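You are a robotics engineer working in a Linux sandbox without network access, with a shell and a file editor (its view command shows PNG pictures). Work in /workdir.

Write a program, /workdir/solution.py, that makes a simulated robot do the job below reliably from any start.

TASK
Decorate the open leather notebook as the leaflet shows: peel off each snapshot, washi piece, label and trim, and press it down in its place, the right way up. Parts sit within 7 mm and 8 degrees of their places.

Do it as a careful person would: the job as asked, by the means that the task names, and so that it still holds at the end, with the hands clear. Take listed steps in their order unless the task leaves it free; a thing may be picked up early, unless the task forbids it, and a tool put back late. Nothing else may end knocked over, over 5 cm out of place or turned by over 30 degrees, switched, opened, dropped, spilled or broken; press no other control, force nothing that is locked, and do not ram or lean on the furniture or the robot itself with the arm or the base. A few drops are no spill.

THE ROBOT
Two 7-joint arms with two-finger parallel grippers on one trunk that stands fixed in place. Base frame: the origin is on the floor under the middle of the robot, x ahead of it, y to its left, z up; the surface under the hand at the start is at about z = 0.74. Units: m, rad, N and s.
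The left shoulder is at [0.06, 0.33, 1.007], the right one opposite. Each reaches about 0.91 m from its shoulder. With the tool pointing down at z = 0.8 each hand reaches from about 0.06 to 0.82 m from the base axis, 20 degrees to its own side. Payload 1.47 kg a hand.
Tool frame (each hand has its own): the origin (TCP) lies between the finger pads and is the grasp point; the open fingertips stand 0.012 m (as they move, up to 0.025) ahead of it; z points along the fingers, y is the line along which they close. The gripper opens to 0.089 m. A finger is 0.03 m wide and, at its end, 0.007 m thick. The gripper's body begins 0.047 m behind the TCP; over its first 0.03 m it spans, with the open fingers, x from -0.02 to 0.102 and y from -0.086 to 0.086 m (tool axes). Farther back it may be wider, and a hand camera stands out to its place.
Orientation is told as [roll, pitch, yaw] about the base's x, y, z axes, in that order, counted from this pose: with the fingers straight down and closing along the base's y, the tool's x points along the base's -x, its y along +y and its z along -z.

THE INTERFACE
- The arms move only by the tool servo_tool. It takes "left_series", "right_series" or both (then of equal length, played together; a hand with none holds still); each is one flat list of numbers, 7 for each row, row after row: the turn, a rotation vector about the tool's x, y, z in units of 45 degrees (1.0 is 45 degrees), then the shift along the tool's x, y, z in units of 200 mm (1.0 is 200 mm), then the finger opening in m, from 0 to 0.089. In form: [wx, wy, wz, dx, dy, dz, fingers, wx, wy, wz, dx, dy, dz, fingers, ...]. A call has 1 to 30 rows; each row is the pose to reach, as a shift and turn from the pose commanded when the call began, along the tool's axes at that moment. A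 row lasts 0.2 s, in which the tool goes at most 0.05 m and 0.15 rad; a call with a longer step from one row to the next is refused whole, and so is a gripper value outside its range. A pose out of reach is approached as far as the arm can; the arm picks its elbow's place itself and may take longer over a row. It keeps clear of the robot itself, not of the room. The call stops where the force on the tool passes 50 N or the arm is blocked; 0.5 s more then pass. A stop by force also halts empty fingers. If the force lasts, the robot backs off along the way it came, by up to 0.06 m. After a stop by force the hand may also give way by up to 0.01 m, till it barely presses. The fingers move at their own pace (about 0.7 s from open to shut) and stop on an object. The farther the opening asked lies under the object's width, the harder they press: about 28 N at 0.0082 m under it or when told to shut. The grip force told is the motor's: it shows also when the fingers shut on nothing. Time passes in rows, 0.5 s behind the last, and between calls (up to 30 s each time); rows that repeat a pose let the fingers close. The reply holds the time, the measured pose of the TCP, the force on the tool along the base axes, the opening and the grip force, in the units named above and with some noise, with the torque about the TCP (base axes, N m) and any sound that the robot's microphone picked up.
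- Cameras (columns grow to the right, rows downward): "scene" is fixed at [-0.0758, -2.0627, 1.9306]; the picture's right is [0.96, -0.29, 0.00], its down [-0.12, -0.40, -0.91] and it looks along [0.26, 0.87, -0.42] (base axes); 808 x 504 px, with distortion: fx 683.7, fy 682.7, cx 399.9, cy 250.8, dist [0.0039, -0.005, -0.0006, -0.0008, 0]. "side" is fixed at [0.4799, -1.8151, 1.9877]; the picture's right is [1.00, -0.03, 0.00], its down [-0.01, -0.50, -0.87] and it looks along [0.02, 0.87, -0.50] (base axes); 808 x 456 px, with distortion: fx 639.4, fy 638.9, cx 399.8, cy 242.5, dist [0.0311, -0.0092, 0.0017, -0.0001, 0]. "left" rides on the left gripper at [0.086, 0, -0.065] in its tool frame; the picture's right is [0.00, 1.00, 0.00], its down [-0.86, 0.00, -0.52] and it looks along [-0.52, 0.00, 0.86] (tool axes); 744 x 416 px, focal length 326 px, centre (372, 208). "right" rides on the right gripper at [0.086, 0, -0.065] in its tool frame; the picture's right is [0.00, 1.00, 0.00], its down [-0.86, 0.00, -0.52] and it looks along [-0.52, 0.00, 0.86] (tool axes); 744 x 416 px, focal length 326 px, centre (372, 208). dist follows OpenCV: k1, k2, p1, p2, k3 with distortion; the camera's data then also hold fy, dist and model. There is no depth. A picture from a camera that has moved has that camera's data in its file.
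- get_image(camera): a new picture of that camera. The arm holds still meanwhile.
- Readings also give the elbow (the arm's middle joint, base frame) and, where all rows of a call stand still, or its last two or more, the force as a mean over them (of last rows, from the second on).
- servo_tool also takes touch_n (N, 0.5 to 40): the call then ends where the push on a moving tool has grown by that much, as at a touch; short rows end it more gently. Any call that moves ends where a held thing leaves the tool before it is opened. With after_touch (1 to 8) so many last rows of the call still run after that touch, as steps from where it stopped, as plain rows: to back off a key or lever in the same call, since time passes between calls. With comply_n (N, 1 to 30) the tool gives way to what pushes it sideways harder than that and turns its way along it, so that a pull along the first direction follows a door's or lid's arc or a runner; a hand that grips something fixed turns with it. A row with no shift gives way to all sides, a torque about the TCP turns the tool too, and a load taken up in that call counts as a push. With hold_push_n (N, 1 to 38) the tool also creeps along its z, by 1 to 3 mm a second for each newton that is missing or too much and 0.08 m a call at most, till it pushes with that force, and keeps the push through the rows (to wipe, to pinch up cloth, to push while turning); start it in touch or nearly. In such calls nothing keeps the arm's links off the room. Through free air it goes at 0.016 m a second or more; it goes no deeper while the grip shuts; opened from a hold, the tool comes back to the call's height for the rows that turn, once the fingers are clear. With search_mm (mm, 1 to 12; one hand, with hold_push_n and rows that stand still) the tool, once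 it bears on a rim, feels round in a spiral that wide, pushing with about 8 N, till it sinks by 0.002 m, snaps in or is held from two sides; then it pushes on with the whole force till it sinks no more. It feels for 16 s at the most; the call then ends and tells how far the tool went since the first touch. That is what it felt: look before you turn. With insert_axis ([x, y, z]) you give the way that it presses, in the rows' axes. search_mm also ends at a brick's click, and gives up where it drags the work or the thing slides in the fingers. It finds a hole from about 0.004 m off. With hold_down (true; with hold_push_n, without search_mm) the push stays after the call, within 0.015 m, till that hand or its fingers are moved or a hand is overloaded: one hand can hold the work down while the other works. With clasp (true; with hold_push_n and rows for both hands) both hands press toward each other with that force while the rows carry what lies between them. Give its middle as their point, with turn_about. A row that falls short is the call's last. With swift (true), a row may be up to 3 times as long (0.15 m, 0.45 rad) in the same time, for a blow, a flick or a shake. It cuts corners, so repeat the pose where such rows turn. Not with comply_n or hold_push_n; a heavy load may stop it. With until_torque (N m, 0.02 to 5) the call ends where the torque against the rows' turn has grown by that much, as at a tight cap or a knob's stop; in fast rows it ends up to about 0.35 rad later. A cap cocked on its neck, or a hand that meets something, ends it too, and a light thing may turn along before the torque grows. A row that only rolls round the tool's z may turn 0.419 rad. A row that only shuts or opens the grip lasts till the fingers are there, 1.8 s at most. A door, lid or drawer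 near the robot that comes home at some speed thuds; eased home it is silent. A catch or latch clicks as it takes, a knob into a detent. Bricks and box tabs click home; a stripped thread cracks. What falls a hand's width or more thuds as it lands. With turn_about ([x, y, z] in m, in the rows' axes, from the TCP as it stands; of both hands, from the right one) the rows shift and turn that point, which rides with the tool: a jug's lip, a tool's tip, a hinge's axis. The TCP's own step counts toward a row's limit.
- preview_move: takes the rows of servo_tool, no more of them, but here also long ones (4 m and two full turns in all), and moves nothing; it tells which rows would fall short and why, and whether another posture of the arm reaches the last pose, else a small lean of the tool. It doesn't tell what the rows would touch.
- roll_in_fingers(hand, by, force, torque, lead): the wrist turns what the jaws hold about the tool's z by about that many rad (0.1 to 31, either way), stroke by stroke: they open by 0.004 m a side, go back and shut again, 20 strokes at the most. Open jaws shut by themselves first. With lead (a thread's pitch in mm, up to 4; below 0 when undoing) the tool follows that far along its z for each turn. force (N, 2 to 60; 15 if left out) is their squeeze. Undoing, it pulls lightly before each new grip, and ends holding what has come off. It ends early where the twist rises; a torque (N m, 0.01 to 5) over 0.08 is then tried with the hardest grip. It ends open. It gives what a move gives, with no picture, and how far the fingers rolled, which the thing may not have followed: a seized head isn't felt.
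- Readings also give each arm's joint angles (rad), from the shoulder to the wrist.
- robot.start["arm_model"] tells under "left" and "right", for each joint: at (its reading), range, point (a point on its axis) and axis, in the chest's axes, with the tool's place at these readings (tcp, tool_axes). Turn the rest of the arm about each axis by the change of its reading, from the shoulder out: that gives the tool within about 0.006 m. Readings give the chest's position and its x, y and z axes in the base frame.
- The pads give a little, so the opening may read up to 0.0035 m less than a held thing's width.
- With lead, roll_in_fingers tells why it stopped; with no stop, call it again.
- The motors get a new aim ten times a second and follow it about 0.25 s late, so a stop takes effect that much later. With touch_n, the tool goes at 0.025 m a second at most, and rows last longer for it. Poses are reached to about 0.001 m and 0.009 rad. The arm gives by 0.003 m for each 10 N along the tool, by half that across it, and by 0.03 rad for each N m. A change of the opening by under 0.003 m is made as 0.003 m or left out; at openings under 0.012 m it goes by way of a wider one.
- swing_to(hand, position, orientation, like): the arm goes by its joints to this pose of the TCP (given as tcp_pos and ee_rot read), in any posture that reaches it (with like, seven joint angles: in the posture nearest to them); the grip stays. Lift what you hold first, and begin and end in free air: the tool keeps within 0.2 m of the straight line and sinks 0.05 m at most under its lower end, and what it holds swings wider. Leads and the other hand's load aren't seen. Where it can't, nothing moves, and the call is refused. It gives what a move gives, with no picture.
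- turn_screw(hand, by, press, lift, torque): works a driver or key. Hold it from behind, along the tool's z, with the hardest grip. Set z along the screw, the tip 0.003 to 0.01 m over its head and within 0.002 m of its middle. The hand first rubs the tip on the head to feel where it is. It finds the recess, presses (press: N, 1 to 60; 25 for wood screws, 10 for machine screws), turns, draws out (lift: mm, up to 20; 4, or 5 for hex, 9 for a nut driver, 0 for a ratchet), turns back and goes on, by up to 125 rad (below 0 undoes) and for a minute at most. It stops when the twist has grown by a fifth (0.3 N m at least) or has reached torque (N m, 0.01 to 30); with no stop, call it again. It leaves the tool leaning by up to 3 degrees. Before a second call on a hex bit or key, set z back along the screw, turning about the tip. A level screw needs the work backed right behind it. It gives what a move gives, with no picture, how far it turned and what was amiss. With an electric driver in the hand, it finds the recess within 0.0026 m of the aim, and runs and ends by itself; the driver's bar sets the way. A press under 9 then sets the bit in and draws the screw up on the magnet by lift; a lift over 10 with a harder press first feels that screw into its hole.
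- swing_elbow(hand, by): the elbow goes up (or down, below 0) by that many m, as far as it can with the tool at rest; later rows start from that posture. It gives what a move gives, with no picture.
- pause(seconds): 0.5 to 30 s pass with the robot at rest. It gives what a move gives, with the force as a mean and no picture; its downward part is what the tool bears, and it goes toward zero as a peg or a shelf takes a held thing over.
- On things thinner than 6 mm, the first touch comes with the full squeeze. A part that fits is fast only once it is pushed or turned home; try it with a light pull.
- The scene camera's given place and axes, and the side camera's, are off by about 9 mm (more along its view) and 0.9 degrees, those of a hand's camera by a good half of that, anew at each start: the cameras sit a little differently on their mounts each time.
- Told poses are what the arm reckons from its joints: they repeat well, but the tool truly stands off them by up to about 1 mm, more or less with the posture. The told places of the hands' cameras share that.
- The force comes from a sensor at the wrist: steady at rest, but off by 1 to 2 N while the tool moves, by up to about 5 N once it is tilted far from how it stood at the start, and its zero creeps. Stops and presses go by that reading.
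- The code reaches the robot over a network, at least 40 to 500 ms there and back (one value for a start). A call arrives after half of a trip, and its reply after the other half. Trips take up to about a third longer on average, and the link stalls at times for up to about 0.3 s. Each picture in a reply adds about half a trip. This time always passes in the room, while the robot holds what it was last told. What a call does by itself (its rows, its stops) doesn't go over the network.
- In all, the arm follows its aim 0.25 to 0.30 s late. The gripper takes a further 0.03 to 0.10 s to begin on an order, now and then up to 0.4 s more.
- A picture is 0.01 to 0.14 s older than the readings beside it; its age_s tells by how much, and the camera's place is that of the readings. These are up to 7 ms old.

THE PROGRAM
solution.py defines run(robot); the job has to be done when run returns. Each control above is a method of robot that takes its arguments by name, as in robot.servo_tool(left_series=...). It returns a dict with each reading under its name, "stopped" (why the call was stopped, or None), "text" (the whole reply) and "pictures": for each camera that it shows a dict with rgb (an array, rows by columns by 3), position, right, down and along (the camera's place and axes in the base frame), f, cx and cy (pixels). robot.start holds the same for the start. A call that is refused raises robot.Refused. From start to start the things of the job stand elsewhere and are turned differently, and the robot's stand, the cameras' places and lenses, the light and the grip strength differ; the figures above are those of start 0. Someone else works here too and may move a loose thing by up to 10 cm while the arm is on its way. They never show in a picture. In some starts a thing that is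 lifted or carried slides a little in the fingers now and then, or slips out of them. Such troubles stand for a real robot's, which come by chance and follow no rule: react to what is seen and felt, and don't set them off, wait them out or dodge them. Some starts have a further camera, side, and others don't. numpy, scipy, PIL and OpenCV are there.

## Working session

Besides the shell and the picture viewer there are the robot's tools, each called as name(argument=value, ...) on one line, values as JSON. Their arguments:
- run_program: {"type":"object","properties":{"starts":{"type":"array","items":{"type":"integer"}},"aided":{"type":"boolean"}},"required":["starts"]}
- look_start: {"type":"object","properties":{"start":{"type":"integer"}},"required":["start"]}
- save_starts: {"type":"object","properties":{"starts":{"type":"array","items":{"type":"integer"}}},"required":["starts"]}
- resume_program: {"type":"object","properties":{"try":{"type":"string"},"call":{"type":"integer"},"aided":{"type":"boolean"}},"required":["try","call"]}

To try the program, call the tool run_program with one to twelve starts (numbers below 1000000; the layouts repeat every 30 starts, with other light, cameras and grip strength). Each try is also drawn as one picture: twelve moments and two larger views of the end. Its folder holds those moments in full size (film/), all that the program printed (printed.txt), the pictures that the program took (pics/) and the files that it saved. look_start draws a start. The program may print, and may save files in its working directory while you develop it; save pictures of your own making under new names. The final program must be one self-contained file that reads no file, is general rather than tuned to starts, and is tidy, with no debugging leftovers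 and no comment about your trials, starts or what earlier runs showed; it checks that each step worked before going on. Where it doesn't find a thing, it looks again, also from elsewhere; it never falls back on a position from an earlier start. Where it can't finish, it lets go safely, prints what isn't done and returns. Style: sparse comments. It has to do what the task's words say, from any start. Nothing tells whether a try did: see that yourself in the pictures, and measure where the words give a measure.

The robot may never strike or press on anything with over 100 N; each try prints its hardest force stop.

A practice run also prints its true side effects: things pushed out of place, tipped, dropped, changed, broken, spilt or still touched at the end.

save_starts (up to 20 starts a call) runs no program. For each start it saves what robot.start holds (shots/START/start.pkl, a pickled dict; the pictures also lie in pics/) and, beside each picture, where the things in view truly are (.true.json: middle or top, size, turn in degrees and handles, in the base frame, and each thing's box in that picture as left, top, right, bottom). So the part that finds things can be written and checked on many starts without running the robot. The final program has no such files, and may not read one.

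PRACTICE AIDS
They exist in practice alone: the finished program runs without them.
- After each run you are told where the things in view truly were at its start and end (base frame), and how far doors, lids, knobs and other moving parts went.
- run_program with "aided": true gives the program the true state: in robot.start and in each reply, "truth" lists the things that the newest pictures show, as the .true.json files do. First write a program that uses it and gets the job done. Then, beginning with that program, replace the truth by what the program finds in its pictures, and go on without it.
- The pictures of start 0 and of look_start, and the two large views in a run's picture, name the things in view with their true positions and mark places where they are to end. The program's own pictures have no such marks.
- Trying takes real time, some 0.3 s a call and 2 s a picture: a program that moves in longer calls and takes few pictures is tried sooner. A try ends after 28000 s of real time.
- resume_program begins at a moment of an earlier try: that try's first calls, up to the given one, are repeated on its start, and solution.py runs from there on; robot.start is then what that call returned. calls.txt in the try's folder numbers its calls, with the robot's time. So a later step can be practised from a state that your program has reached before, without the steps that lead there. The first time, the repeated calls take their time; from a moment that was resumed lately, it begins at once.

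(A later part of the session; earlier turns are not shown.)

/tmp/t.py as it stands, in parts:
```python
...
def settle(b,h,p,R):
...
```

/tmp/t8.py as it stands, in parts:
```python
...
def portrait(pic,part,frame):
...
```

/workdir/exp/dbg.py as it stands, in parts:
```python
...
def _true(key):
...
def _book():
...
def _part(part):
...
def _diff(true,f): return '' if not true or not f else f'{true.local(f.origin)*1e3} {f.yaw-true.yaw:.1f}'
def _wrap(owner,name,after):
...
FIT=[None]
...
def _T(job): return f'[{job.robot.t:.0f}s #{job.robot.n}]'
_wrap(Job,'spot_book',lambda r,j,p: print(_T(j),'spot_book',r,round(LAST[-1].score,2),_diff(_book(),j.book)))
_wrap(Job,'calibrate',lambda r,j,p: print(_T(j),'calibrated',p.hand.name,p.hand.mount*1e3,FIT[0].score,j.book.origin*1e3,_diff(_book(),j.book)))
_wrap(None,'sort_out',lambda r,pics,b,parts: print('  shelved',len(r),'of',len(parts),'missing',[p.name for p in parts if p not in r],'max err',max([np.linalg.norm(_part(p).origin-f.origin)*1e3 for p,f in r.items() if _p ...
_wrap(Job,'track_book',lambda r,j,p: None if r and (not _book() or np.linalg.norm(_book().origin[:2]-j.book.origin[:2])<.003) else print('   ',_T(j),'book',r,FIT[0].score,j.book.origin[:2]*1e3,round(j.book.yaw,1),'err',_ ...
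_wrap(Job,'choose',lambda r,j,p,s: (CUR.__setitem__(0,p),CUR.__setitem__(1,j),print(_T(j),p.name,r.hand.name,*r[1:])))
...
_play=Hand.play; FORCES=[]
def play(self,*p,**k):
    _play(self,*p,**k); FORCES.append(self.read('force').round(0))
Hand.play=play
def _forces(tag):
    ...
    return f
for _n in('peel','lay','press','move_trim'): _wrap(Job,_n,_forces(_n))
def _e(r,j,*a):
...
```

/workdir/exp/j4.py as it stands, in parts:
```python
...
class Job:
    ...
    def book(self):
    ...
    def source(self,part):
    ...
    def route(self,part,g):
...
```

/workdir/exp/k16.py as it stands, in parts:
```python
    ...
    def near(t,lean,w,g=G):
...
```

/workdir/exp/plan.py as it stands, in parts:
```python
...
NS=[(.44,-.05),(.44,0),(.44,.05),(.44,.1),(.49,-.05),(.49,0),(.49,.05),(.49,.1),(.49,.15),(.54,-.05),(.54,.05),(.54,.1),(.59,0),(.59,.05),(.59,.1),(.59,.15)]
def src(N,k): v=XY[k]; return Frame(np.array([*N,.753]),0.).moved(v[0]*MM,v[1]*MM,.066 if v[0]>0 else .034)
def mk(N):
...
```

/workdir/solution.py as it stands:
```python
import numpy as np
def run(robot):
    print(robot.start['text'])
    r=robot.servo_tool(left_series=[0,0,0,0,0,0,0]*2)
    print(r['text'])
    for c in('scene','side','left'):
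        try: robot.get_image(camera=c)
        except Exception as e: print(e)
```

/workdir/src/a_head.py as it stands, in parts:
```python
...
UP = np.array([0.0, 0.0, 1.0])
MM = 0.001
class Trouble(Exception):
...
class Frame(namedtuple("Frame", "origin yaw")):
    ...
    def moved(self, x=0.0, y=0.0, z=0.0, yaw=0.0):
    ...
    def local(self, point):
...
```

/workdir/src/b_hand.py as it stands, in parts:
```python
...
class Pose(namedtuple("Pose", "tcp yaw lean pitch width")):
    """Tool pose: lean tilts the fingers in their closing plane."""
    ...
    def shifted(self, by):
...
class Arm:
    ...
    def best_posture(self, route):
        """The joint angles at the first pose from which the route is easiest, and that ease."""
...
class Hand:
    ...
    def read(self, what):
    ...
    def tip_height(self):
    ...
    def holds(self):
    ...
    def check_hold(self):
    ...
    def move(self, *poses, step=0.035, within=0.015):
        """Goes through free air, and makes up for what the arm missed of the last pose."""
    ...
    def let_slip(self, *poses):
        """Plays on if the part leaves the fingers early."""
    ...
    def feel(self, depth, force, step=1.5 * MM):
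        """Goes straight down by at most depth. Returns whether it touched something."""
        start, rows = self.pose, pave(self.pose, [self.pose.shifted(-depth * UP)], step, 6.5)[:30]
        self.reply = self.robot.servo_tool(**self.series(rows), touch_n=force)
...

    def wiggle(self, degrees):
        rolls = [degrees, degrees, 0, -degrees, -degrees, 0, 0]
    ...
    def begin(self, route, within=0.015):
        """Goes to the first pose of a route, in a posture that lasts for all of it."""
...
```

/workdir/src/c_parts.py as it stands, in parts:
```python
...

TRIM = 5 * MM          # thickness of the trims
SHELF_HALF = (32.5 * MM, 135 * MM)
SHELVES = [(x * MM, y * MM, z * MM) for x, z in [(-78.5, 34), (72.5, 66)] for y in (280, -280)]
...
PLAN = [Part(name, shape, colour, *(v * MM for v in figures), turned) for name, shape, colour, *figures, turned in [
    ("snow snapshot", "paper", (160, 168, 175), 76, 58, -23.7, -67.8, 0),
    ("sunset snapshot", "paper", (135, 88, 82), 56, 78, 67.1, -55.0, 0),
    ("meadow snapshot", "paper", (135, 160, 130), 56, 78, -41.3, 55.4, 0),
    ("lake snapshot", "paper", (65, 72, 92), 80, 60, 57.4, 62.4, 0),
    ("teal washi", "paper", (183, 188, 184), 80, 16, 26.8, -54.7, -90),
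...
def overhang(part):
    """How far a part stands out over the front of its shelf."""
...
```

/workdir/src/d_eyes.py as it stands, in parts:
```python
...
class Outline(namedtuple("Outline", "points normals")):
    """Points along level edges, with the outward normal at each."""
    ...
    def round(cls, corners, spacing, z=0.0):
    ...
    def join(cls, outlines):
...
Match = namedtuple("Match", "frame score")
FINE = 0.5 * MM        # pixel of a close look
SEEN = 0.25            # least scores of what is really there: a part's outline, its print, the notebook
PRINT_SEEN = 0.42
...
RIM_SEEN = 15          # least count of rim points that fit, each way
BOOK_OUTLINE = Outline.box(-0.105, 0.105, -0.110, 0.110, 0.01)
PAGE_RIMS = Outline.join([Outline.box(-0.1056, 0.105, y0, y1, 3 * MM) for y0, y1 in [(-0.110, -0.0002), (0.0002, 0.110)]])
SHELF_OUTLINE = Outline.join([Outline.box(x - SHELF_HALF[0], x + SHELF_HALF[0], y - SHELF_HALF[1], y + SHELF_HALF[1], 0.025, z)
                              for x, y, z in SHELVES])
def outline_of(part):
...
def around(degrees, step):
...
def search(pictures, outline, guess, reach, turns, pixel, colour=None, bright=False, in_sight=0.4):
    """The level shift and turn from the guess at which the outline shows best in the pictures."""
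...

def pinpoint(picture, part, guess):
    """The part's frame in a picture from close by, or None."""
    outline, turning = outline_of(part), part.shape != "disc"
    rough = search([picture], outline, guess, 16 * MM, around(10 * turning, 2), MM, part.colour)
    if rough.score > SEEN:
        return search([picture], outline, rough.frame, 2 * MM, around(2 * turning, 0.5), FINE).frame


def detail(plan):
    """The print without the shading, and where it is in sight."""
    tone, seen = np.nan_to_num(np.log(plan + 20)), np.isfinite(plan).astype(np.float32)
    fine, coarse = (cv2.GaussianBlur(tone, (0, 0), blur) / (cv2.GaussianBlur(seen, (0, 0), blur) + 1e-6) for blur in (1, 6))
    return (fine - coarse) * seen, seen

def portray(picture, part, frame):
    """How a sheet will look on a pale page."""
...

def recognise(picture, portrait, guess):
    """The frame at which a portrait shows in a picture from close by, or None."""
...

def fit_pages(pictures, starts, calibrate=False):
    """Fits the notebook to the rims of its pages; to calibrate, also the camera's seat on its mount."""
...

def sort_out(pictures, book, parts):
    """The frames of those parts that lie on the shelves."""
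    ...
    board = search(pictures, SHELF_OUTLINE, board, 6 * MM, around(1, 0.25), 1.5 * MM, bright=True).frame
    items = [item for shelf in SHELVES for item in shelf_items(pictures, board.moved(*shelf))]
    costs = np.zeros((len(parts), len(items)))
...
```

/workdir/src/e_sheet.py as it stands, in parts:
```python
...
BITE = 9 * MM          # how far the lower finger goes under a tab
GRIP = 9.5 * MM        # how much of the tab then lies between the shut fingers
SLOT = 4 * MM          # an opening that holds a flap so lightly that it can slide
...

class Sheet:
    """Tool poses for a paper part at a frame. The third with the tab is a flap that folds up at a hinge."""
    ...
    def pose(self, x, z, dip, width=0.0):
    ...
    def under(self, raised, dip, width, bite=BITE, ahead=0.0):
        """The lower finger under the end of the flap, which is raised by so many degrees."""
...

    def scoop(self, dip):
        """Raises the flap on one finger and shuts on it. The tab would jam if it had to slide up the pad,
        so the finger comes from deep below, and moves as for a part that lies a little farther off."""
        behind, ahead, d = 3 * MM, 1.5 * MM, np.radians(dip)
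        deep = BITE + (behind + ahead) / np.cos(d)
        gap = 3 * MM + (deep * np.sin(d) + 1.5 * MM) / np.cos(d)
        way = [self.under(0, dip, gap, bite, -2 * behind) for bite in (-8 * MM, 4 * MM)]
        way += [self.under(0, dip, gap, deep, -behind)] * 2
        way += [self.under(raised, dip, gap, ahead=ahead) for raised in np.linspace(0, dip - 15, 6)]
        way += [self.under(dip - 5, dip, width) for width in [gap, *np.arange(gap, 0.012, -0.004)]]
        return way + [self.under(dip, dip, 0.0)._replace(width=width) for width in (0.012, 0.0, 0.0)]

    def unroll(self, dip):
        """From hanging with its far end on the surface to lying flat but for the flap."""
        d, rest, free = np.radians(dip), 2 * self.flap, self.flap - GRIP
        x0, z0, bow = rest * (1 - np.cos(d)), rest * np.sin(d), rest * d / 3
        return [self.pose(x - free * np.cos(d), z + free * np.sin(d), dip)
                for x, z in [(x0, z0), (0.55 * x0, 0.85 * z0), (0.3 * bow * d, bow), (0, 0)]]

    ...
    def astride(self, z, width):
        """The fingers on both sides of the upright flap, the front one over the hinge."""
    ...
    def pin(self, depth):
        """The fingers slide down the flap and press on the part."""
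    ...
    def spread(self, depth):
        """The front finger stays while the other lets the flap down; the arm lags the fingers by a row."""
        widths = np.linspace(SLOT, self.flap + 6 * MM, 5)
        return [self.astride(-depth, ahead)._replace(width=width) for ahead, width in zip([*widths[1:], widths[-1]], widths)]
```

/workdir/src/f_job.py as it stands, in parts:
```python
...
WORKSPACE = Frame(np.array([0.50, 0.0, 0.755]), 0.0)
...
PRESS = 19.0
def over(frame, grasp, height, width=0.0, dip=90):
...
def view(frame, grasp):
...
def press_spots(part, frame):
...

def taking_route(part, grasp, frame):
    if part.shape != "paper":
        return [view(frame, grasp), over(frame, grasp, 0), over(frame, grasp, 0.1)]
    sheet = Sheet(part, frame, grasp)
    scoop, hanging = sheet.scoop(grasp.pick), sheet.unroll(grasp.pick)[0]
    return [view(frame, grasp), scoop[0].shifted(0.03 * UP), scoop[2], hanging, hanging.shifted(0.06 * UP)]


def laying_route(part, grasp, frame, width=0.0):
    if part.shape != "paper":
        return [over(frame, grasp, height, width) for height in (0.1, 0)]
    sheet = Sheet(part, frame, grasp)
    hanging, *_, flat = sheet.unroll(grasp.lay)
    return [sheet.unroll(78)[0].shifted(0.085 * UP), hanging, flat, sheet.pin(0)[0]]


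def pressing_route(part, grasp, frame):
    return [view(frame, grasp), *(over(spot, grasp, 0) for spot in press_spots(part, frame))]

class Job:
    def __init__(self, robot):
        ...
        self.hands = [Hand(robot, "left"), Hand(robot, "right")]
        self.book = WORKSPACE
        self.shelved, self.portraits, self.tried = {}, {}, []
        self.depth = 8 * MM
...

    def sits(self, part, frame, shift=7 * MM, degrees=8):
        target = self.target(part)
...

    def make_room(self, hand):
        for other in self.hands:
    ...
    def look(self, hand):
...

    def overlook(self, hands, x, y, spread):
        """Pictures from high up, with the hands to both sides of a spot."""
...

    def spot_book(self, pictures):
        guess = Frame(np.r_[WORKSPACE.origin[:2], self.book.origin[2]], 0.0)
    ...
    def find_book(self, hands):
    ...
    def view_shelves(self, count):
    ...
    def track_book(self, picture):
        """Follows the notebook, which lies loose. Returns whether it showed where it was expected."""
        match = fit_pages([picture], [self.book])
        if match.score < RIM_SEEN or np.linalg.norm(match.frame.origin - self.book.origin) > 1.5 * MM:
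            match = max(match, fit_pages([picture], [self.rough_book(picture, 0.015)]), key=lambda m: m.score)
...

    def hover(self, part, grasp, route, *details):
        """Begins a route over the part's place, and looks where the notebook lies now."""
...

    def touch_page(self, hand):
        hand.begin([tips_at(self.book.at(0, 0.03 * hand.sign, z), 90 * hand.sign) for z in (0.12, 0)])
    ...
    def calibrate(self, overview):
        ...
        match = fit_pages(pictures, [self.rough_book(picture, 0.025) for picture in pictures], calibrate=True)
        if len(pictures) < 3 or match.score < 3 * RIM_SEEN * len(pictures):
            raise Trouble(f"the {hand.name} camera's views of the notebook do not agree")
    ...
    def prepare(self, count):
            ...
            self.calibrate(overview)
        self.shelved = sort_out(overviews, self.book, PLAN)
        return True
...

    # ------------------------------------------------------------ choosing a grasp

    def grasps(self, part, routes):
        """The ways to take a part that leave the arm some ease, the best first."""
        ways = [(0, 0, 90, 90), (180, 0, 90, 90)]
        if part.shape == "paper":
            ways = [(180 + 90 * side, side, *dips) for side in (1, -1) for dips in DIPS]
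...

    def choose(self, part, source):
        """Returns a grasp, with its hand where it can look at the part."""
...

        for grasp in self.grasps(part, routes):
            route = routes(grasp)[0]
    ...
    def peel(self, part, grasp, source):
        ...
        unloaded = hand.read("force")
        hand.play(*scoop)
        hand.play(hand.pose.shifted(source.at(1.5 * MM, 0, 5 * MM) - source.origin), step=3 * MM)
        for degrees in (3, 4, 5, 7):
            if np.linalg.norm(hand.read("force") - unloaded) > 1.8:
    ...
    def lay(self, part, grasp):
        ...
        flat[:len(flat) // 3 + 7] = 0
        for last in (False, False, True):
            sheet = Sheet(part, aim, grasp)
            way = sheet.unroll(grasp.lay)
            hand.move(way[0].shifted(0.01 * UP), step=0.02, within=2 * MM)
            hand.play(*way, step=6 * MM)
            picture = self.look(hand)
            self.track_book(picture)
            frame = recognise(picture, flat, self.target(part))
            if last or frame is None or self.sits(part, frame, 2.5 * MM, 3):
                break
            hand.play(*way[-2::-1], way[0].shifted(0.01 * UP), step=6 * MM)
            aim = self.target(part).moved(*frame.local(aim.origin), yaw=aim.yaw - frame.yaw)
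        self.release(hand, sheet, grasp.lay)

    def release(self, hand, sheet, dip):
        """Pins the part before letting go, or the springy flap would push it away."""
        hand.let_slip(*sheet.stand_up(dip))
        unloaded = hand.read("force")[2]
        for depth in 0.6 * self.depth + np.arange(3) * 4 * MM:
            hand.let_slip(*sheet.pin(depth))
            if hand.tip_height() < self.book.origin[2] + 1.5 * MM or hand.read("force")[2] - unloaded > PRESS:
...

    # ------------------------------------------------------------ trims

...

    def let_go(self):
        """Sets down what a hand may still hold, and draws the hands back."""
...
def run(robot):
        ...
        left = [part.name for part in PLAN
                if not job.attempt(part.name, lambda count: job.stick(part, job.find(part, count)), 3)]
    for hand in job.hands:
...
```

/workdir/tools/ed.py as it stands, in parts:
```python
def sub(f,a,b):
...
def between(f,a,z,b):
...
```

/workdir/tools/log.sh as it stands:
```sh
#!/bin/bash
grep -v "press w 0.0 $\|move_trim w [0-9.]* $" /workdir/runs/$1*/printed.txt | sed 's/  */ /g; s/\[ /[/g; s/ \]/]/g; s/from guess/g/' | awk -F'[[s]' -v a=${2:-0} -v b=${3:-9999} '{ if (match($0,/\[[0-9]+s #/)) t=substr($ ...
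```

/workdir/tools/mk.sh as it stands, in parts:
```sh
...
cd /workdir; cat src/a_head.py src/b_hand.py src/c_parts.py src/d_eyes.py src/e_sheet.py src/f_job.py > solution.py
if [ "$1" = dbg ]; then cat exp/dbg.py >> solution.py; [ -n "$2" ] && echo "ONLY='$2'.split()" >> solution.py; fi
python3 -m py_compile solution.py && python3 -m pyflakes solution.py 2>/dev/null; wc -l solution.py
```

```bash
cd /workdir && python3 - <<'E'
exec(open('tools/ed.py').read())
# ---- eyes
between(D,'''SEEN = 0.25  ''','''BOOK_OUTLINE =''','''SEEN = 0.25            # least scores of what is really there: a part's outline, its print, the notebook, its rims
PRINT_SEEN = 0.42
BOOK_SEEN = 0.44
RIM_SEEN = 0.55
''')
between(D,'''def pinpoint(''','''def detail(''','''def pinpoint(picture, part, guess):
    """The frame of a trim, or of a sheet on its shelf, in a picture from close by; or None."""
    outline, turning = outline_of(part), part.shape != "disc"
    sought = outline
    if part.shape == "paper":
        front = [(overhang(part) - part.length / 2, np.sign(y) * part.width / 2 + y * MM, 0) for y in (-6, -3, 3, 6)]
        sought = Outline.join([outline, Outline(np.array(front), np.array([(-1.0, 0, 0)] * 4))])
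    rough = search([picture], sought, guess, 16 * MM, around(24 * turning, 2), MM, part.colour)
    if rough.score > SEEN:
        return search([picture], outline, rough.frame, 2 * MM, around(2 * turning, 0.5), FINE).frame


''')
between(D,'''def recognise(''','''def fit_pages(''','''def match_print(picture, portrait, guess, reach, turns):
    steps, best = round(reach / FINE), Match(guess, -np.inf)
    for frame in (guess.moved(yaw=yaw) for yaw in turns):
        plan, seen = detail(picture.plan(frame, np.array(portrait.shape[:2]) // 2 + steps, FINE))
        both, found, sought = (cv2.matchTemplate(a, b, cv2.TM_CCORR) for a, b in
                               [(plan, portrait), (plan ** 2, np.ones_like(portrait)), (seen, portrait ** 2)])
        score = both / np.sqrt(found.clip(1e-3) * sought.clip(max(sought[steps, steps], 1e-3)))
        at = np.unravel_index(np.argmax(score), score.shape)
        if score[at] > best.score:
            best = Match(frame.moved(*(np.array(at) - steps) * FINE), score[at])
    return best


def recognise(picture, portrait, guess):
    """The frame at which a portrait shows in a picture from close by, or None."""
    match = match_print(picture, portrait, guess, 18 * MM, around(16, 1))
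    if match.score > PRINT_SEEN:
        return match.frame


''')
between(D,'''def sort_out(''','''    items = [''','''def find_board(pictures, book):
    rough = search(pictures, SHELF_OUTLINE, book, 0.12, around(21, 1.5), 4 * MM, bright=True).frame
    return search(pictures, SHELF_OUTLINE, rough, 6 * MM, around(1, 0.25), 1.5 * MM, bright=True).frame


def sort_out(pictures, board, parts):
    """The frames of those parts that lie on the shelves."""
''')
sub(C,'''SHELF_HALF =''','''BOOK = 13 * MM         # height of the pages over the board
PAGES_HALF = (105 * MM, 110 * MM)
SHELF_HALF =''')
sub(C,'''TRIM = 5 * MM          # thickness of the trims''','''TRIM = 5 * MM          # thickness of the trims''')
# ---- sheet
between(S,'''    def scoop(''','''    def unroll(''','''    def scoop(self, dip):
        """Raises the flap on one finger. The tab would jam if it had to slide up the pad,
        so the finger comes from deep below, and moves as for a part that lies a little farther off."""
        behind, d = 3 * MM, np.radians(dip)
        deep = BITE + (behind + AHEAD) / np.cos(d)
        gap = 3 * MM + (deep * np.sin(d) + 1.5 * MM) / np.cos(d)
        way = [self.under(0, dip, gap, bite, -2 * behind) for bite in (-8 * MM, 4 * MM)]
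        way += [self.under(0, dip, gap, deep, -behind)] * 2
        return way + [self.under(raised, dip, gap, ahead=AHEAD) for raised in np.linspace(0, dip - 30, 5)]

    def pinch(self, dip, gap):
        """Catches the flap between the fingers before its spring can tear the part loose, then shuts on it."""
        widths = [*np.arange(gap, 0.013, -0.004), 0.008]
        way = lagging([self.under(dip - 28, dip, width, ahead=AHEAD) for width in widths])
        way += [self.under(dip - less, dip, width) for less, width in [(16, 0.008), (8, 0.008)]]
        return way + [self.under(dip, dip, 0.0)] * 3

''')
sub(S,'''GRIP = 9.5''','''AHEAD = 1.5 * MM
GRIP = 9.5''')
sub(S,'''class Sheet:''','''def lagging(poses):
    """The arm follows a row later than the fingers do, so it is sent a row ahead."""
    return [pose._replace(width=before.width) for before, pose in zip(poses, [*poses[1:], poses[-1]])]


class Sheet:''')
between(S,'''        """The front finger stays while''','''zip([*widths[1:], widths[-1]], widths)]''','''        """The front finger stays while the other lets the flap down."""
        return lagging([self.astride(-depth, width) for width in np.linspace(SLOT, self.flap + 6 * MM, 5)])
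XXX''')
sub(S,'XXXzip([*widths[1:], widths[-1]], widths)]\n','')
sub(S,'''    def unroll(self, dip):
        """From hanging with its far end on the surface to lying flat but for the flap."""''','''    def unroll(self, dip):
        """From hanging with its far end on the surface to lying flat but for the flap."""''')
# ---- hand
sub(B,'''[self.pose.shifted(-depth * UP)], step, 6.5)[:30]''','''[self.pose.shifted(-depth * UP)], max(step, depth / 29), 6.5)''')
sub(B,'''    def wiggle(self''','''    def settle(self, force):
        """Sinks in tiny steps till it bears that much."""
        unloaded = self.read("force")[2]
        for _ in range(15):
            self.play(self.pose.shifted(-0.4 * MM * UP))
            if self.read("force")[2] - unloaded > force:
                return
        raise Trouble(f"the {self.name} hand feels nothing there")

    def wiggle(self''')
# ---- job
between(J,'''def taking_route(''','''def pressing_route(''','''def taking_route(part, grasp, frame):
    sheet = Sheet(part, frame, grasp)
    scoop, hanging = sheet.scoop(grasp.pick), sheet.unroll(grasp.pick)[0]
    return [view(frame, grasp), scoop[0].shifted(0.03 * UP), scoop[2], hanging, hanging.shifted(0.06 * UP)]


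def laying_route(part, grasp, frame):
    sheet = Sheet(part, frame, grasp)
    hanging, *_, flat = sheet.unroll(grasp.lay)
    return [sheet.unroll(78)[0].shifted(0.085 * UP), hanging, flat, sheet.pin(0)[0]]


def moving_route(grasp, start, goal):
    return [view(start, grasp), over(start, grasp, 0), over(goal, grasp, 0), view(goal, grasp)]


''')
sub(J,'''class Job:''','''def near(frame, goal, shift, degrees):
    return np.linalg.norm(goal.local(frame.origin)) <= shift and abs((frame.yaw - goal.yaw + 180) % 360 - 180) <= degrees


class Job:''')
sub(J,'''        self.book = WORKSPACE
        self.shelved, self.portraits, self.tried = {}, {}, []''','''        self.book = self.board = WORKSPACE
        self.shelved, self.homes, self.portraits, self.tried = {}, {}, {}, []''')
between(J,'''    def sits(''','''    def make_room''','')
between(J,'''    def overlook(''','''    def spot_book''','''    def overlook(self, hands, x, y, spread, height=0.39):
        """Pictures from high up, with the hands to both sides of a spot."""
        for hand in hands:
            spot = np.array([x, y + spread * hand.sign, self.book.origin[2] + height])
            hand.begin([Pose(spot, 0.0, 0.0, 0.0, hand.pose.width)], within=0.1)
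        return [self.look(hand) for hand in hands]

''')
between(J,'''    def hover(''','''    def touch_page''','''    def hover(self, part, grasp, route):
        """Begins a route over the part's place, and looks where the notebook lies now."""
        for _ in range(3):
            grasp.hand.begin(route(part, grasp, self.target(part)))
            picture = self.look(grasp.hand)
            if self.track_book(picture):
                return picture
            self.find_book([grasp.hand])
        raise Trouble("the notebook is not where it was seen")

''')
sub(J,'''match.score < 3 * RIM_SEEN * len(pictures)''','''match.score < RIM_SEEN''')
between(J,'''        self.shelved = sort_out(overviews, self.book, PLAN)''','''    # ------------------------------------------------------------ choosing''','''        self.take_stock(overviews, PLAN)
        return True

    def take_stock(self, overviews, parts):
        self.board = find_board(overviews, self.book)
        self.shelved = sort_out(overviews, self.board, parts)

    def find(self, part, count):
        """Roughly where the part lies."""
        if count or part not in self.shelved:
            self.take_stock(self.view_shelves(count), PLAN[PLAN.index(part):])
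        if part in self.homes:
            return self.seek(part)
        if part not in self.shelved:
            raise Trouble("it does not show on the shelves")
        return self.shelved[part]

    def seek(self, part):
        """Looks for a part that got away: on its shelf, on the pages and, if it is a trim, on the board."""
        x, y, z = min(SHELVES, key=lambda shelf: np.linalg.norm(shelf - self.homes[part]))
        hand, matches = self.hands[int(y < 0)], []
        self.make_room(hand)
        for place, half, doubt in [(self.board.moved(x, y, z), SHELF_HALF, 0), (self.book, PAGES_HALF, 0),
                                   (self.board.moved(x / 2, 0.7 * y, -BOOK), (0.13, 0.23), 0.1)]:
            pictures = self.overlook([hand], *place.at(-0.05)[:2], 0, 0.2)
            if part.shape != "paper":
                turns = around({"disc": 0, "star": 36, "heart": 180}[part.shape], 9)
                frame, score = search(pictures, outline_of(part), place, half, turns, MM, part.colour)
                matches.append(Match(frame, score - SEEN - doubt))
            elif not doubt:
                frame, score = match_print(pictures[0], self.portraits[part], place, max(half), around(180, 4))
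                matches.append(Match(frame, score - PRINT_SEEN))
        match = max(matches, key=lambda m: m.score)
        if match.score < 0:
            raise Trouble("it is not to be found")
        return match.frame

    def behold(self, part, picture, guess):
        frame = recognise(picture, self.portraits[part], guess) if part in self.portraits else pinpoint(picture, part, guess)
        if frame is None:
            raise Trouble("it does not show where it should")
        return frame

    def inspect(self, part, grasp):
        return self.behold(part, self.hover(part, grasp, pressing_route), self.target(part))

''')
sub(J,'''        ways = [(0, 0, 90, 90), (180, 0, 90, 90)]
''','''        # A star lies still between the fingers with one point against two.
        ways = [(yaw, 0, 90, 90) for yaw in ((18, -18, 162, 198) if part.shape == "star" else (0, 180))]
''')
between(J,'''    def choose(''','''        for grasp in self.grasps''','''    def choose(self, part, routes):
        """Returns a grasp, with its hand at the start of the first route."""
''')
between(J,'''        hand.play(*scoop)
''','''        hand.play(hand.pose.shifted(source''','''        hand.play(*scoop)
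        hand.play(*sheet.pinch(grasp.pick, start.width))
''')
between(J,'''        for last in (False, False, True):''','''    def release(''','''        for last in (False, False, True):
            # It is checked just clear of the page, as it would stick if it were pressed.
            sheet = Sheet(part, aim, grasp)
            way = [pose.shifted(2.5 * MM * UP) for pose in sheet.unroll(grasp.lay)]
            hand.move(way[0].shifted(8 * MM * UP), step=0.02, within=2 * MM)
            hand.play(*way, step=6 * MM)
            picture = self.look(hand)
            still = self.track_book(picture)
            frame = recognise(picture, flat, self.target(part).moved(z=MM))
            if last or still and (frame is None or near(frame, self.target(part), 3 * MM, 3)):
                break
            hand.play(*way[-2::-1], way[0].shifted(8 * MM * UP), step=6 * MM)
            if still:
                aim = self.target(part).moved(*frame.local(aim.origin)[:2], yaw=aim.yaw - frame.yaw)
            else:
                self.hover(part, grasp, laying_route)
                aim = self.target(part)
        self.release(hand, sheet, grasp.lay)

''')
between(J,'''    # ------------------------------------------------------------ trims''','''    def let_go(''','''    def transfer(self, part, guess):
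        """Peels a sheet off its shelf and lays it in its place. Returns the grasp."""
        if part in self.homes:
            home = self.board.moved(*self.homes[part])
            if not near(guess, home, 4 * MM, 5):
                self.fetch(part, guess, home)
            guess = home
        target = self.target(part)
        grasp = self.choose(part, lambda grasp: [taking_route(part, grasp, guess), laying_route(part, grasp, target),
                                                 pressing_route(part, grasp, target)])
        picture = self.look(grasp.hand)
        frame = pinpoint(picture, part, guess)
        if frame is None:
            raise Trouble("it is not where it was seen")
        self.homes.setdefault(part, self.board.local(frame.origin))
        self.portraits[part] = portray(picture, part, frame)
        self.peel(part, grasp, frame)
        self.lay(part, grasp)
        return grasp

    # ------------------------------------------------------------ trims and loose sheets

    def slide(self, grasp, start, goal):
        """Draws a loose sheet along under the fingertips, too lightly to make it stick."""
        hand = grasp.hand
        start, goal = start.moved(8 * MM), goal.moved(8 * MM)
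        hand.move(over(start, grasp, 0.012), within=1.5 * MM)
        hand.play(over(start, grasp, 2 * MM), step=3 * MM)
        hand.settle(2)
        hand.play(over(goal, grasp, hand.pose.tcp[2] - over(start, grasp, 0).tcp[2]), step=4 * MM)
        hand.move(hand.pose.shifted(0.02 * UP), step=7 * MM)

    def carry(self, part, grasp, start):
        """Keeps the trim low, so that it would not fall far."""
        hand, shut = grasp.hand, part.width - 8 * MM
        hand.move(over(start, grasp, 0.015, part.width + 0.014), within=1.5 * MM)
        if hand.feel(13.8 * MM, 6, 3 * MM) and hand.tip_height() > start.origin[2] + 3 * MM:
            raise Trouble("the fingers do not get down beside it")
        hand.play(*(hand.pose._replace(width=width) for width in (part.width - 2 * MM, shut)))
        hand.play(hand.pose.shifted(5 * MM * UP))
        hand.move(over(start, grasp, self.book.at(z=0.055)[2] - start.origin[2], shut), over(self.target(part), grasp, 0.055, shut),
                  step=0.02)
        hand.check_hold()
        if not self.track_book(self.look(hand)):
            self.find_book([hand])
            hand.begin([over(self.target(part), grasp, height, shut) for height in (0.055, 0)])
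        hand.move(over(self.target(part), grasp, 0.012, shut), within=1.5 * MM)
        hand.check_hold()
        hand.let_slip(over(self.target(part), grasp, 1.2 * MM, shut))
        hand.play(hand.pose._replace(width=part.width + 8 * MM))
        hand.move(hand.pose.shifted(0.012 * UP), step=5 * MM)

    def correct(self, part, grasp, frame, goal):
        """Returns whether the part had to be moved."""
        if part.shape == "paper" and not near(frame, goal, 4 * MM, 5):
            self.slide(grasp, frame, goal)
        elif part.shape != "paper" and not near(frame, goal, 3 * MM, 4.5):
            self.carry(part, grasp, frame)
        else:
            return False
        return True

    def fetch(self, part, guess, goal):
        """Moves a trim, or a sheet that has come loose. Returns the grasp."""
        grasp = self.choose(part, lambda grasp: [moving_route(grasp, guess, goal), pressing_route(part, grasp, goal)])
        frame = self.behold(part, self.look(grasp.hand), guess)
        self.homes.setdefault(part, self.board.local(frame.origin))
        self.correct(part, grasp, frame, goal)
        return grasp

    # ------------------------------------------------------------ every part

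    def press(self, part, grasp, frame):
        hand, spots = grasp.hand, press_spots(part, frame)
        hand.move(over(spots[0], grasp, 0.012), within=2 * MM)
        unloaded, last = hand.read("force")[2], spots[0]
        for spot in spots:
            for _ in range(3):
                heights = [5 * MM, 2.5 * MM, 0, -2.5 * MM, *[-self.depth] * 3]
                hand.play(*[over(last, grasp, 5 * MM)] * 2, *(over(spot, grasp, height) for height in heights), step=0.016)
                force, last = hand.read("force")[2] - unloaded, spot
                self.depth = np.clip(self.depth + (PRESS - force) * 0.3 * MM, 3 * MM, 14 * MM)
                if force > 0.7 * PRESS:
                    break
            else:
                raise Trouble("it could not be pressed down firmly")
        hand.move(hand.pose.shifted(0.025 * UP))

    def stick(self, part, guess):
        if part.shape == "paper" and guess.origin[2] > self.book.origin[2] + 0.02:
            grasp = self.transfer(part, guess)
        else:
            grasp = self.fetch(part, guess, self.target(part))
        frame = self.inspect(part, grasp)
        for _ in range(3):
            if self.correct(part, grasp, frame, self.target(part)):
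                frame = self.inspect(part, grasp)
        self.press(part, grasp, frame)
        return near(self.inspect(part, grasp), self.target(part), 7 * MM, 8)

''')
sub(J,'''job.find(part, count)), 3)]''','''job.find(part, count)), 4)]''')
E
tools/mk.sh; tail -12 src/e_sheet.py
```

```text
1054 solution.py

    def astride(self, z, width):
        """The fingers on both sides of the upright flap, the front one over the hinge."""
        return tips_at(self.hinge.at(z=z), self.yaw, (90 - UPRIGHT) * self.side, width, -self.side)

    def pin(self, depth):
        """The fingers slide down the flap and press on the part."""
        return [self.astride(-depth, 0.0)._replace(width=SLOT)] * 3

    def spread(self, depth):
        """The front finger stays while the other lets the flap down."""
        return lagging([self.astride(-depth, width) for width in np.linspace(SLOT, self.flap + 6 * MM, 5)])
```

```bash
cd /workdir && python3 - <<'E'
exec(open('tools/ed.py').read())
between(J,'''    def correct(''','''    def fetch(''','''    def shift(self, part, grasp, frame, goal):
        if part.shape == "paper":
            self.slide(grasp, frame, goal)
        else:
            self.carry(part, grasp, frame)

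''')
sub(J,'''        self.correct(part, grasp, frame, goal)
''','''        if not well_placed(part, frame, goal):
            self.shift(part, grasp, frame, goal)
''')
sub(J,'''            if self.correct(part, grasp, frame, self.target(part)):
''','''            if not well_placed(part, frame, self.target(part)):
                self.shift(part, grasp, frame, self.target(part))
''')
sub(J,'''if not near(guess, home, 4 * MM, 5):''','''if not well_placed(part, guess, home):''')
sub(J,'''class Job:''','''def well_placed(part, frame, goal):
    """A trim is easily set right, but a sheet may stick already."""
    return near(frame, goal, 6 * MM, 7) if part.shape == "paper" else near(frame, goal, 3 * MM, 4.5)


class Job:''')
G='exp/dbg.py'
sub(G,"for _n in('peel','lay','press','move_trim'): _wrap(Job,_n,_forces(_n))","""for _n in('peel','lay','press','shift'): _wrap(Job,_n,_forces(_n))
_wrap(Job,'seek',lambda r,j,p: print(_T(j),'seek',p.name,'z',round((r.origin[2]-j.book.origin[2])*1e3),'err',_diff(_part(p),r),'tilt',(_true(p.name.split()[0]) or {}).get('tilt')))
_wrap(None,'match_print',lambda r,pic,look,g,reach,t: reach>.02 and print('      print',round(r.score,2)))
_wrap(None,'search',lambda r,pics,o,g,reach,*a,**k: isinstance(reach,tuple) and len(a)>2 and print('      outline',round(r.score,2)))
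_wrap(Hand,'settle',lambda r,h,f: print('      settle',h.read('force'),'tip',round(h.tip_height()*1e3,1)))
_mv=Hand.move; _rng=np.random.default_rng(int(_time.time()))
def move(self,*p,**k):
    key=CUR[0] and CUR[0].name.split()[0]
    if key in globals().get('DROP',[]) and self.holds() and np.linalg.norm((p[-1].tcp-self.pose.tcp)[:2])>.06:
        DROP.remove(key); u=_rng.uniform(.3,1); a=p[0] if len(p)>1 else self.pose; w=self.pose.width
        _mv(self,a,p[-1]._replace(tcp=a.tcp+u*(p[-1].tcp-a.tcp)),**k); print('    DROPPING',key,round(u,2))
        self.play(self.pose._replace(width=w+.03),self.pose._replace(width=w+.03),self.pose._replace(width=w))
    _mv(self,*p,**k)
Hand.move=move
_peel=Job.peel
def peel(self,part,grasp,source):
    key=part.name.split()[0]
    if key in globals().get('PUSH',[]): PUSH.remove(key); source=source.moved(.007); print('    PUSHING',key)
    _peel(self,part,grasp,source)
Job.peel=peel""")
sub(G,"_play(self,*p,**k); FORCES.append(self.read('force').round(0))","""_play(self,*p,**k); FORCES.append(self.read('force').round(0))
    if k.get('step')==.016 and not 12<self.read('force')[2]<28: print('      odd press',self.read('force'),'tip',round(self.tip_height()*1e3-753,1),'cmd',round((p[-1].tcp[2]-self.read('tcp_pos')[2])*1e3,1),self.read('joint angles'))""")
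sub(G,"_wrap(Job,'track_book',lambda r,j,p: None if r and (not _book() or np.linalg.norm(_book().origin[:2]-j.book.origin[:2])<.003) else print('   ',_T(j),'book',r,FIT[0].score,","_wrap(Job,'track_book',lambda r,j,p: None if r and (not _book() or np.linalg.norm(_book().origin[:2]-j.book.origin[:2])<.003) else print('   ',_T(j),'book',r,round(FIT[0].score,2),")
sub(G,"p.hand.mount*1e3,FIT[0].score,","p.hand.mount*1e3,round(FIT[0].score,2),")
E
sed -i 's/move_trim w/shift w/' tools/log.sh
cat > exp/plan5.py <<'E'
exec(open('/workdir/exp/plan.py').read().split("if __name__")[0])
for N in NS:
    job=mk(N); out=[]
    for p in PLAN[10:]:
        s=src(N,p.name.split()[0]); T=job.target(p)
        routes=lambda g:[moving_route(g,s,T),pressing_route(p,g,T)]
        gs=job.grasps(p,routes)
        out.append(p.name[:2]+':'+('NONE' if not gs else f'{gs[0].hand.name[0].upper()}{gs[0].yaw}'+'(%.1f)'%min(gs[0].hand.arm.best_posture(r)[1] for r in routes(gs[0]))))
    print(N,*out,flush=True)
E
tools/mk.sh; python3 exp/plan5.py & python3 tools/score.py 061 062 067 | tail -32; wait
```

```text
1057 solution.py
(0.44, -0.05) wa:R0(1.0) go:R162(0.5) pu:R0(0.5) mi:R180(0.5)
(0.44, 0) wa:R0(0.8) go:L198(0.5) pu:L0(0.8) mi:R180(0.5)
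(0.44, 0.05) wa:L180(0.5) go:L198(0.5) pu:L0(1.0) mi:L0(0.5)
(0.44, 0.1) wa:L180(0.4) go:L-18(0.6) pu:L0(1.0) mi:L0(1.0)
(0.49, -0.05) wa:L180(1.0) go:L162(0.9) pu:R0(0.9) mi:R0(0.9)
(0.49, 0) wa:L180(0.9) go:L162(0.8) pu:R180(0.7) mi:R0(0.8)
(0.49, 0.05) wa:L180(0.8) go:L198(0.7) pu:L0(1.0) mi:R180(0.9)
(0.49, 0.1) wa:L180(0.6) go:L-18(0.7) pu:L0(1.0) mi:L0(0.9)
(0.49, 0.15) wa:L180(0.6) go:L-18(0.9) pu:L0(1.0) mi:L0(1.0)
(0.54, -0.05) wa:L180(1.0) go:L162(1.0) pu:R0(0.8) mi:R0(1.0)
(0.54, 0.05) wa:L180(1.0) go:L162(1.0) pu:L0(0.8) mi:R180(1.0)
(0.54, 0.1) wa:L180(1.0) go:L-18(0.7) pu:L0(1.0) mi:R180(1.0)
(0.59, 0) wa:L180(1.0) go:L162(1.0) pu:R180(1.0) mi:R180(1.0)
(0.59, 0.05) wa:L180(1.0) go:L162(1.0) pu:R180(1.0) mi:R180(1.0)
(0.59, 0.1) wa:L180(1.0) go:L162(1.0) pu:L0(0.9) mi:R180(1.0)
(0.59, 0.15) wa:L180(1.0) go:L162(1.0) pu:L0(1.0) mi:R180(1.0)
   062 038 pinPp yellow label [-192.2  -298.27] -96.2
   062 039 pinPp yellow label [-187.53 -273.72] -97.3
   062 049 pinPh purple heart [2.07 0.62] -4.6
   062 050 pinPh purple heart [0.84 0.97] -3.1
   067 002 flatPp snow snapshot [1.92 3.29] -0.8
   067 019 pinSp lake snapshot [-2.9   1.81] 0.0
   067 020 pinPp lake snapshot [99 99] 99
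   067 023 flatPp teal washi [-2.8   1.11] 1.0
   067 041 flatPp pink label [3.82 3.75] 2.5
   067 042 flatPp pink label [3.66 3.72] 4.5
   067 043 pinPp pink label [-0.35  3.75] 0.1
   067 044 pinPp pink label [0.14 3.85] 0.1
   067 053 pinPs gold star [99 99] 99
   067 054 pinPs gold star [99 99] 99
   067 056 pinPh purple heart [99 99] 99
   067 057 pinPh purple heart [99 99] 99
   067 059 pinPd mint button [99 99] 0
   067 060 pinPd mint button [99 99] 0
   067 011 flatPp meadow snapshot [7.35 0.76] 0.1
   067 012 flatPp meadow snapshot [6.97 1.91] -0.4
   067 013 flatPp meadow snapshot [7.24 1.01] 0.3
   067 042 flatPp yellow label [0.81 0.39] -5.1
flatPp 77 rms [19.72 19.58 19.58]
pinPd 28 rms [26.49 26.47  0.  ]
pinPh 15 rms [36.17 36.16 36.29]
pinPp 124 rms [35.97 45.1  29.37]
pinPs 17 rms [33.96 33.96 33.96]
pinSd 14 rms [1.04 0.59 0.  ]
pinSh 7 rms [1.11 0.91 2.32]
pinSp 84 rms [26.52 26.5  26.46]
pinSs 7 rms [0.69 0.52 0.72]
0.3046548366546631
```

```bash
cd /workdir && python3 - <<'E'
exec(open('/workdir/tools/shots.py').read())
ims=[]
for f in sorted(glob.glob('runs/06[127]*/shot*.pkl')):
    p,part,g,t,d=load(f)
    if part.shape=='paper' and g.origin[2]>.77:
        r=pinpoint(p,part,g); e=t.local(r.origin)[:2]*1e3 if r else None
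        if not r or np.abs(e).max()>2.2: print(f[5:],part.name,e,t.local(g.origin)*1e3)
    if 'pink' in part.name and '067_start34' in f:
        if g.origin[2]>.77: look=portray(p,part,r)
        else: r=recognise(p,look,g)
        im=planview(p,r,(80,60)); cv2.rectangle(im,(60-18,80-50),(60+18,80+50),(0,255,0),1); ims.append(im)
cv2.imwrite('/tmp/m.png',cv2.resize(np.hstack(ims),None,fx=2.4,fy=2.4))
E
```

```text
062_start33/shot033.pkl yellow label [-2.48  0.22] [-2.5   1.75  0.  ]
062_start34/shot020.pkl teal washi [-15.01 -11.55] [-23.56  -0.59   0.  ]
062_start34/shot025.pkl blue washi None [-326.06  117.72    0.  ]
062_start34/shot026.pkl blue washi None [-326.11  118.55    0.  ]
062_start34/shot027.pkl blue washi None [-324.08  117.57    0.  ]
062_start34/shot028.pkl red washi None [ -1.85 331.11   0.  ]
062_start34/shot029.pkl red washi None [ -1.85 331.86   0.  ]
062_start34/shot030.pkl red washi None [ -1.84 329.61   0.  ]
067_start34/shot019.pkl lake snapshot [-2.9   1.81] [-20.42   1.26   0.  ]
```

View /tmp/m.png

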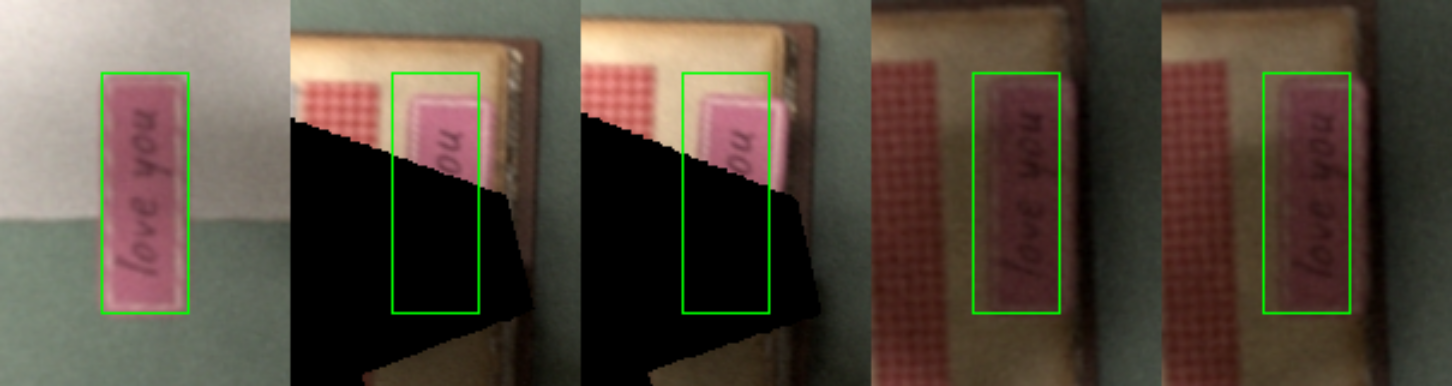

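```bash
cd /workdir && cat > exp/pv.py <<'E'
exec(open('/workdir/tools/shots.py').read())
def por(picture,part,frame,mode):
    half=np.array([part.length,part.width])/2/FINE
    wide=picture.plan(frame,(half+16).astype(int),FINE); tone=np.nan_to_num(wide.mean(-1))
    white=wide[tone>=np.percentile(tone,93)].mean(0)
    sheet=picture.plan(frame,(half-1).astype(int),FINE)
    col=dict(white=[.85,.85,.85],tan=[.85,.75,.55] if part.y<0 else [.85,.85,.85],tan2=[.8,.68,.48] if part.y<0 else [.8,.78,.8],none=[np.nan]*3,thin=[.85,.75,.55] if part.y<0 else [.85,.85,.85])[mode]
    n=dict(none=0,thin=3).get(mode,5)
    out=np.empty((sheet.shape[0]+2*n,sheet.shape[1]+2*n,3),np.float32); out[:]=white*col; out[n:n+sheet.shape[0],n:n+sheet.shape[1]]=sheet
    return detail(out)[0],n
mode=sys.argv[1]; out=[]
for f in sorted(glob.glob('runs/06[127]*/shot*.pkl')):
    p,part,g,t,d=load(f)
    if part.shape!='paper' or np.linalg.norm(t.local(g.origin))>.03: continue
    if g.origin[2]>.77:
        r=pinpoint(p,part,g)
        if r: look,n=por(p,part,r,mode); who=part
        continue
    if who!=part: continue
    L=look.copy()
    if d['kind']=='flat': L[:len(L)//3+2+n]=0; t=t.moved(-part.length/6*(1-np.cos(np.radians(68))))
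    m=match_print(p,L,g,.018,around(12,1)); e=t.local(m.frame.origin)[:2]*1e3
    out.append((f[5:16]+f[-7:-4],d['kind'],part.name[:4],*e,m.frame.yaw-t.yaw,m.score))
for k in('flat','pin'):
    a=np.array([o[3:] for o in out if o[1]==k]); print(mode,k,len(a),'rms',np.sqrt((a[:,:3]**2).mean(0)),'score',np.percentile(a[:,3],[0,5,50]))
    print('    ',[(o[0][2:],o[2],*[round(float(x),1) for x in o[3:]]) for o in out if o[1]==k and (np.hypot(o[3],o[4])>3.2 or abs(o[5])>3.5)])
E
export OMP_NUM_THREADS=1 OPENCV_FOR_THREADS_NUM=1; (python3 exp/pv.py white; python3 exp/pv.py tan) > /tmp/a.txt & (python3 exp/pv.py none; python3 exp/pv.py tan2) > /tmp/b.txt; wait; cat /tmp/a.txt /tmp/b.txt | tr -d "'" | cut -c1-700
```

```text
white flat 76 rms [2.68 1.3  1.27] score [0.28 0.48 0.7 ]
     [(1_start47006, suns, 6.4, -1.3, 0.9, 0.7), (2_start34022, beig, -3.0, -1.1, 0.5, 0.8), (2_start34032, pink, -0.3, -1.7, 4.5, 0.5), (2_start46002, snow, 2.7, 0.3, 3.9, 0.5), (2_start46019, teal, 3.9, -0.3, -0.2, 0.3), (2_start81007, suns, 7.5, 1.4, 0.6, 0.7), (2_start81011, mead, 7.0, 1.8, -0.6, 0.6), (2_start81012, mead, 6.8, 1.7, -0.5, 0.6), (7_start34002, snow, 1.9, 3.3, -0.8, 0.4), (7_start34041, pink, 3.8, 3.7, 2.5, 0.6), (7_start34042, pink, 3.7, 3.7, 4.5, 0.5), (7_start81011, mead, 7.4, 0.8, 0.1, 0.6), (7_start81012, mead, 7.0, 1.9, -0.4, 0.6), (7_start81013, mead, 7.2, 1.0, 0.3, 0.6), (7_start81042, yell, 0.8, 0.4, -5.1, 0.5)]
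white pin 116 rms [5.03 4.37 5.2 ] score [0.29 0.61 0.86]
     [(2_start33014, lake, 35.1, 26.6, -2.5, 0.3), (2_start33015, lake, 34.7, 28.3, -1.5, 0.3), (2_start46037, pink, -20.6, 24.3, 55.6, 0.4), (7_start34043, pink, -0.3, 3.8, 0.1, 0.5), (7_start34044, pink, 0.1, 3.9, 0.1, 0.5)]
tan flat 76 rms [2.65 1.27 1.17] score [0.34 0.45 0.7 ]
     [(1_start47006, suns, 6.4, -1.3, 0.9, 0.7), (2_start34022, beig, -3.0, -1.1, 0.5, 0.8), (2_start46002, snow, 2.7, 0.3, 3.9, 0.5), (2_start46019, teal, 4.3, -1.5, -2.2, 0.3), (2_start81007, suns, 7.5, 0.9, 0.6, 0.7), (2_start81011, mead, 7.0, 1.8, -0.6, 0.6), (2_start81012, mead, 6.8, 1.7, -0.5, 0.6), (7_start34002, snow, 1.9, 3.3, -0.8, 0.5), (7_start34023, teal, -2.8, 1.7, -1.0, 0.6), (7_start34042, pink, 3.7, 3.7, 4.5, 0.4), (7_start81011, mead, 7.4, 0.8, 0.1, 0.6), (7_start81012, mead, 7.0, 1.9, -0.4, 0.6), (7_start81013, mead, 7.2, 1.0, 0.3, 0.6), (7_start81042, yell, 0.8, 0.4, -5.1, 0.5)]
tan pin 116 rms [4.65 4.16 6.03] score [0.24 0.59 0.86]
     [(2_start33014, lake, 35.1, 26.6, -2.5, 0.3), (2_start33015, lake, 34.7, 28.3, -1.5, 0.3), (2_start46037, pink, -1.2, 19.5, 64.6, 0.2), (7_start34043, pink, -0.4, 3.8, -0.9, 0.4), (7_start34044, pink, 0.1, 3.9, 0.1, 0.4)]
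none flat 76 rms [3.35 2.18 1.58] score [0.33 0.36 0.58]
     [(1_start47006, suns, 6.4, -1.8, 0.9, 0.5), (1_start47022, beig, -0.5, -2.9, 4.9, 0.7), (2_start33006, suns, 1.7, -3.2, -1.5, 0.5), (2_start34011, mead, -15.9, -11.1, 5.5, 0.3), (2_start34022, beig, -3.5, -3.1, 3.5, 0.7), (2_start46019, teal, 4.3, -2.4, -1.2, 0.7), (2_start46023, beig, 2.7, -2.9, 0.4, 0.7), (2_start46028, blue, 2.3, 3.4, -0.1, 0.4), (2_start81007, suns, 7.0, 0.4, 0.6, 0.5), (2_start81011, mead, 6.5, 2.4, -0.6, 0.5), (2_start81012, mead, 6.7, 2.7, -1.5, 0.6), (2_start81026, blue, -3.0, 2.9, -0.0, 0.4), (2_start81027, blue, -5.7, 2.9, -0.1, 0.4), (7_start34002, snow, 1.9, 3.8, -0.8, 0.5), (7_start34023, teal, -2.8, 2.8, -3.0, 0.7), (7_start34024, teal, -2.6, 2.9, -3.0, 0.
none pin 116 rms [5.82 4.92 5.69] score [0.26 0.33 0.67]
     [(1_start47028, blue, -12.5, -2.0, 1.0, 0.4), (1_start47032, red , 4.2, -0.8, 0.7, 0.7), (1_start47033, red , 4.7, -0.3, 0.6, 0.7), (2_start33014, lake, 35.1, 22.0, -3.5, 0.3), (2_start33015, lake, 35.2, 12.1, -2.5, 0.3), (2_start33022, blue, -14.7, 0.2, 1.1, 0.3), (2_start33023, blue, -15.0, -0.8, 1.0, 0.3), (2_start46034, red , -3.9, -0.0, 0.7, 0.6), (2_start46037, pink, 24.2, 38.6, 60.6, 0.3), (2_start81028, blue, 3.2, 0.7, 0.0, 0.4), (2_start81029, blue, 4.3, 0.3, 0.0, 0.4), (7_start34038, red , -10.2, -0.5, 0.9, 0.5), (7_start34047, yell, 1.3, 17.5, 0.2, 0.5), (7_start34048, yell, 1.5, 16.9, 1.2, 0.5)]
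tan2 flat 76 rms [2.6  1.66 1.03] score [0.31 0.48 0.67]
     [(1_start47006, suns, 6.4, -1.3, 0.9, 0.7), (2_start34022, beig, -3.0, -1.1, 0.5, 0.8), (2_start46019, teal, 4.4, -1.9, -1.2, 0.4), (2_start81007, suns, 7.5, 0.9, 0.6, 0.7), (2_start81011, mead, 7.0, 1.8, -0.6, 0.6), (2_start81012, mead, 6.8, 1.7, -0.5, 0.6), (7_start34002, snow, 1.9, 3.8, -0.8, 0.5), (7_start34023, teal, -2.8, 2.3, -2.0, 0.5), (7_start34024, teal, -2.7, 1.9, -1.0, 0.5), (7_start34042, pink, -0.6, -9.7, -1.5, 0.3), (7_start81011, mead, 7.4, 0.8, 0.1, 0.6), (7_start81012, mead, 7.0, 1.9, -0.4, 0.6), (7_start81013, mead, 7.2, 1.0, 0.3, 0.6), (7_start81042, yell, 0.8, 0.4, -5.1, 0.5)]
tan2 pin 116 rms [5.19 5.02 5.57] score [0.25 0.46 0.86]
     [(2_start33014, lake, 35.1, 26.6, -2.5, 0.3), (2_start33015, lake, 34.7, 28.3, -1.5, 0.3), (2_start46037, pink, 21.3, 33.1, 59.6, 0.3), (7_start34043, pink, -1.4, -10.6, -1.9, 0.3), (7_start34044, pink, -12.8, -10.7, 0.1, 0.3)]
```

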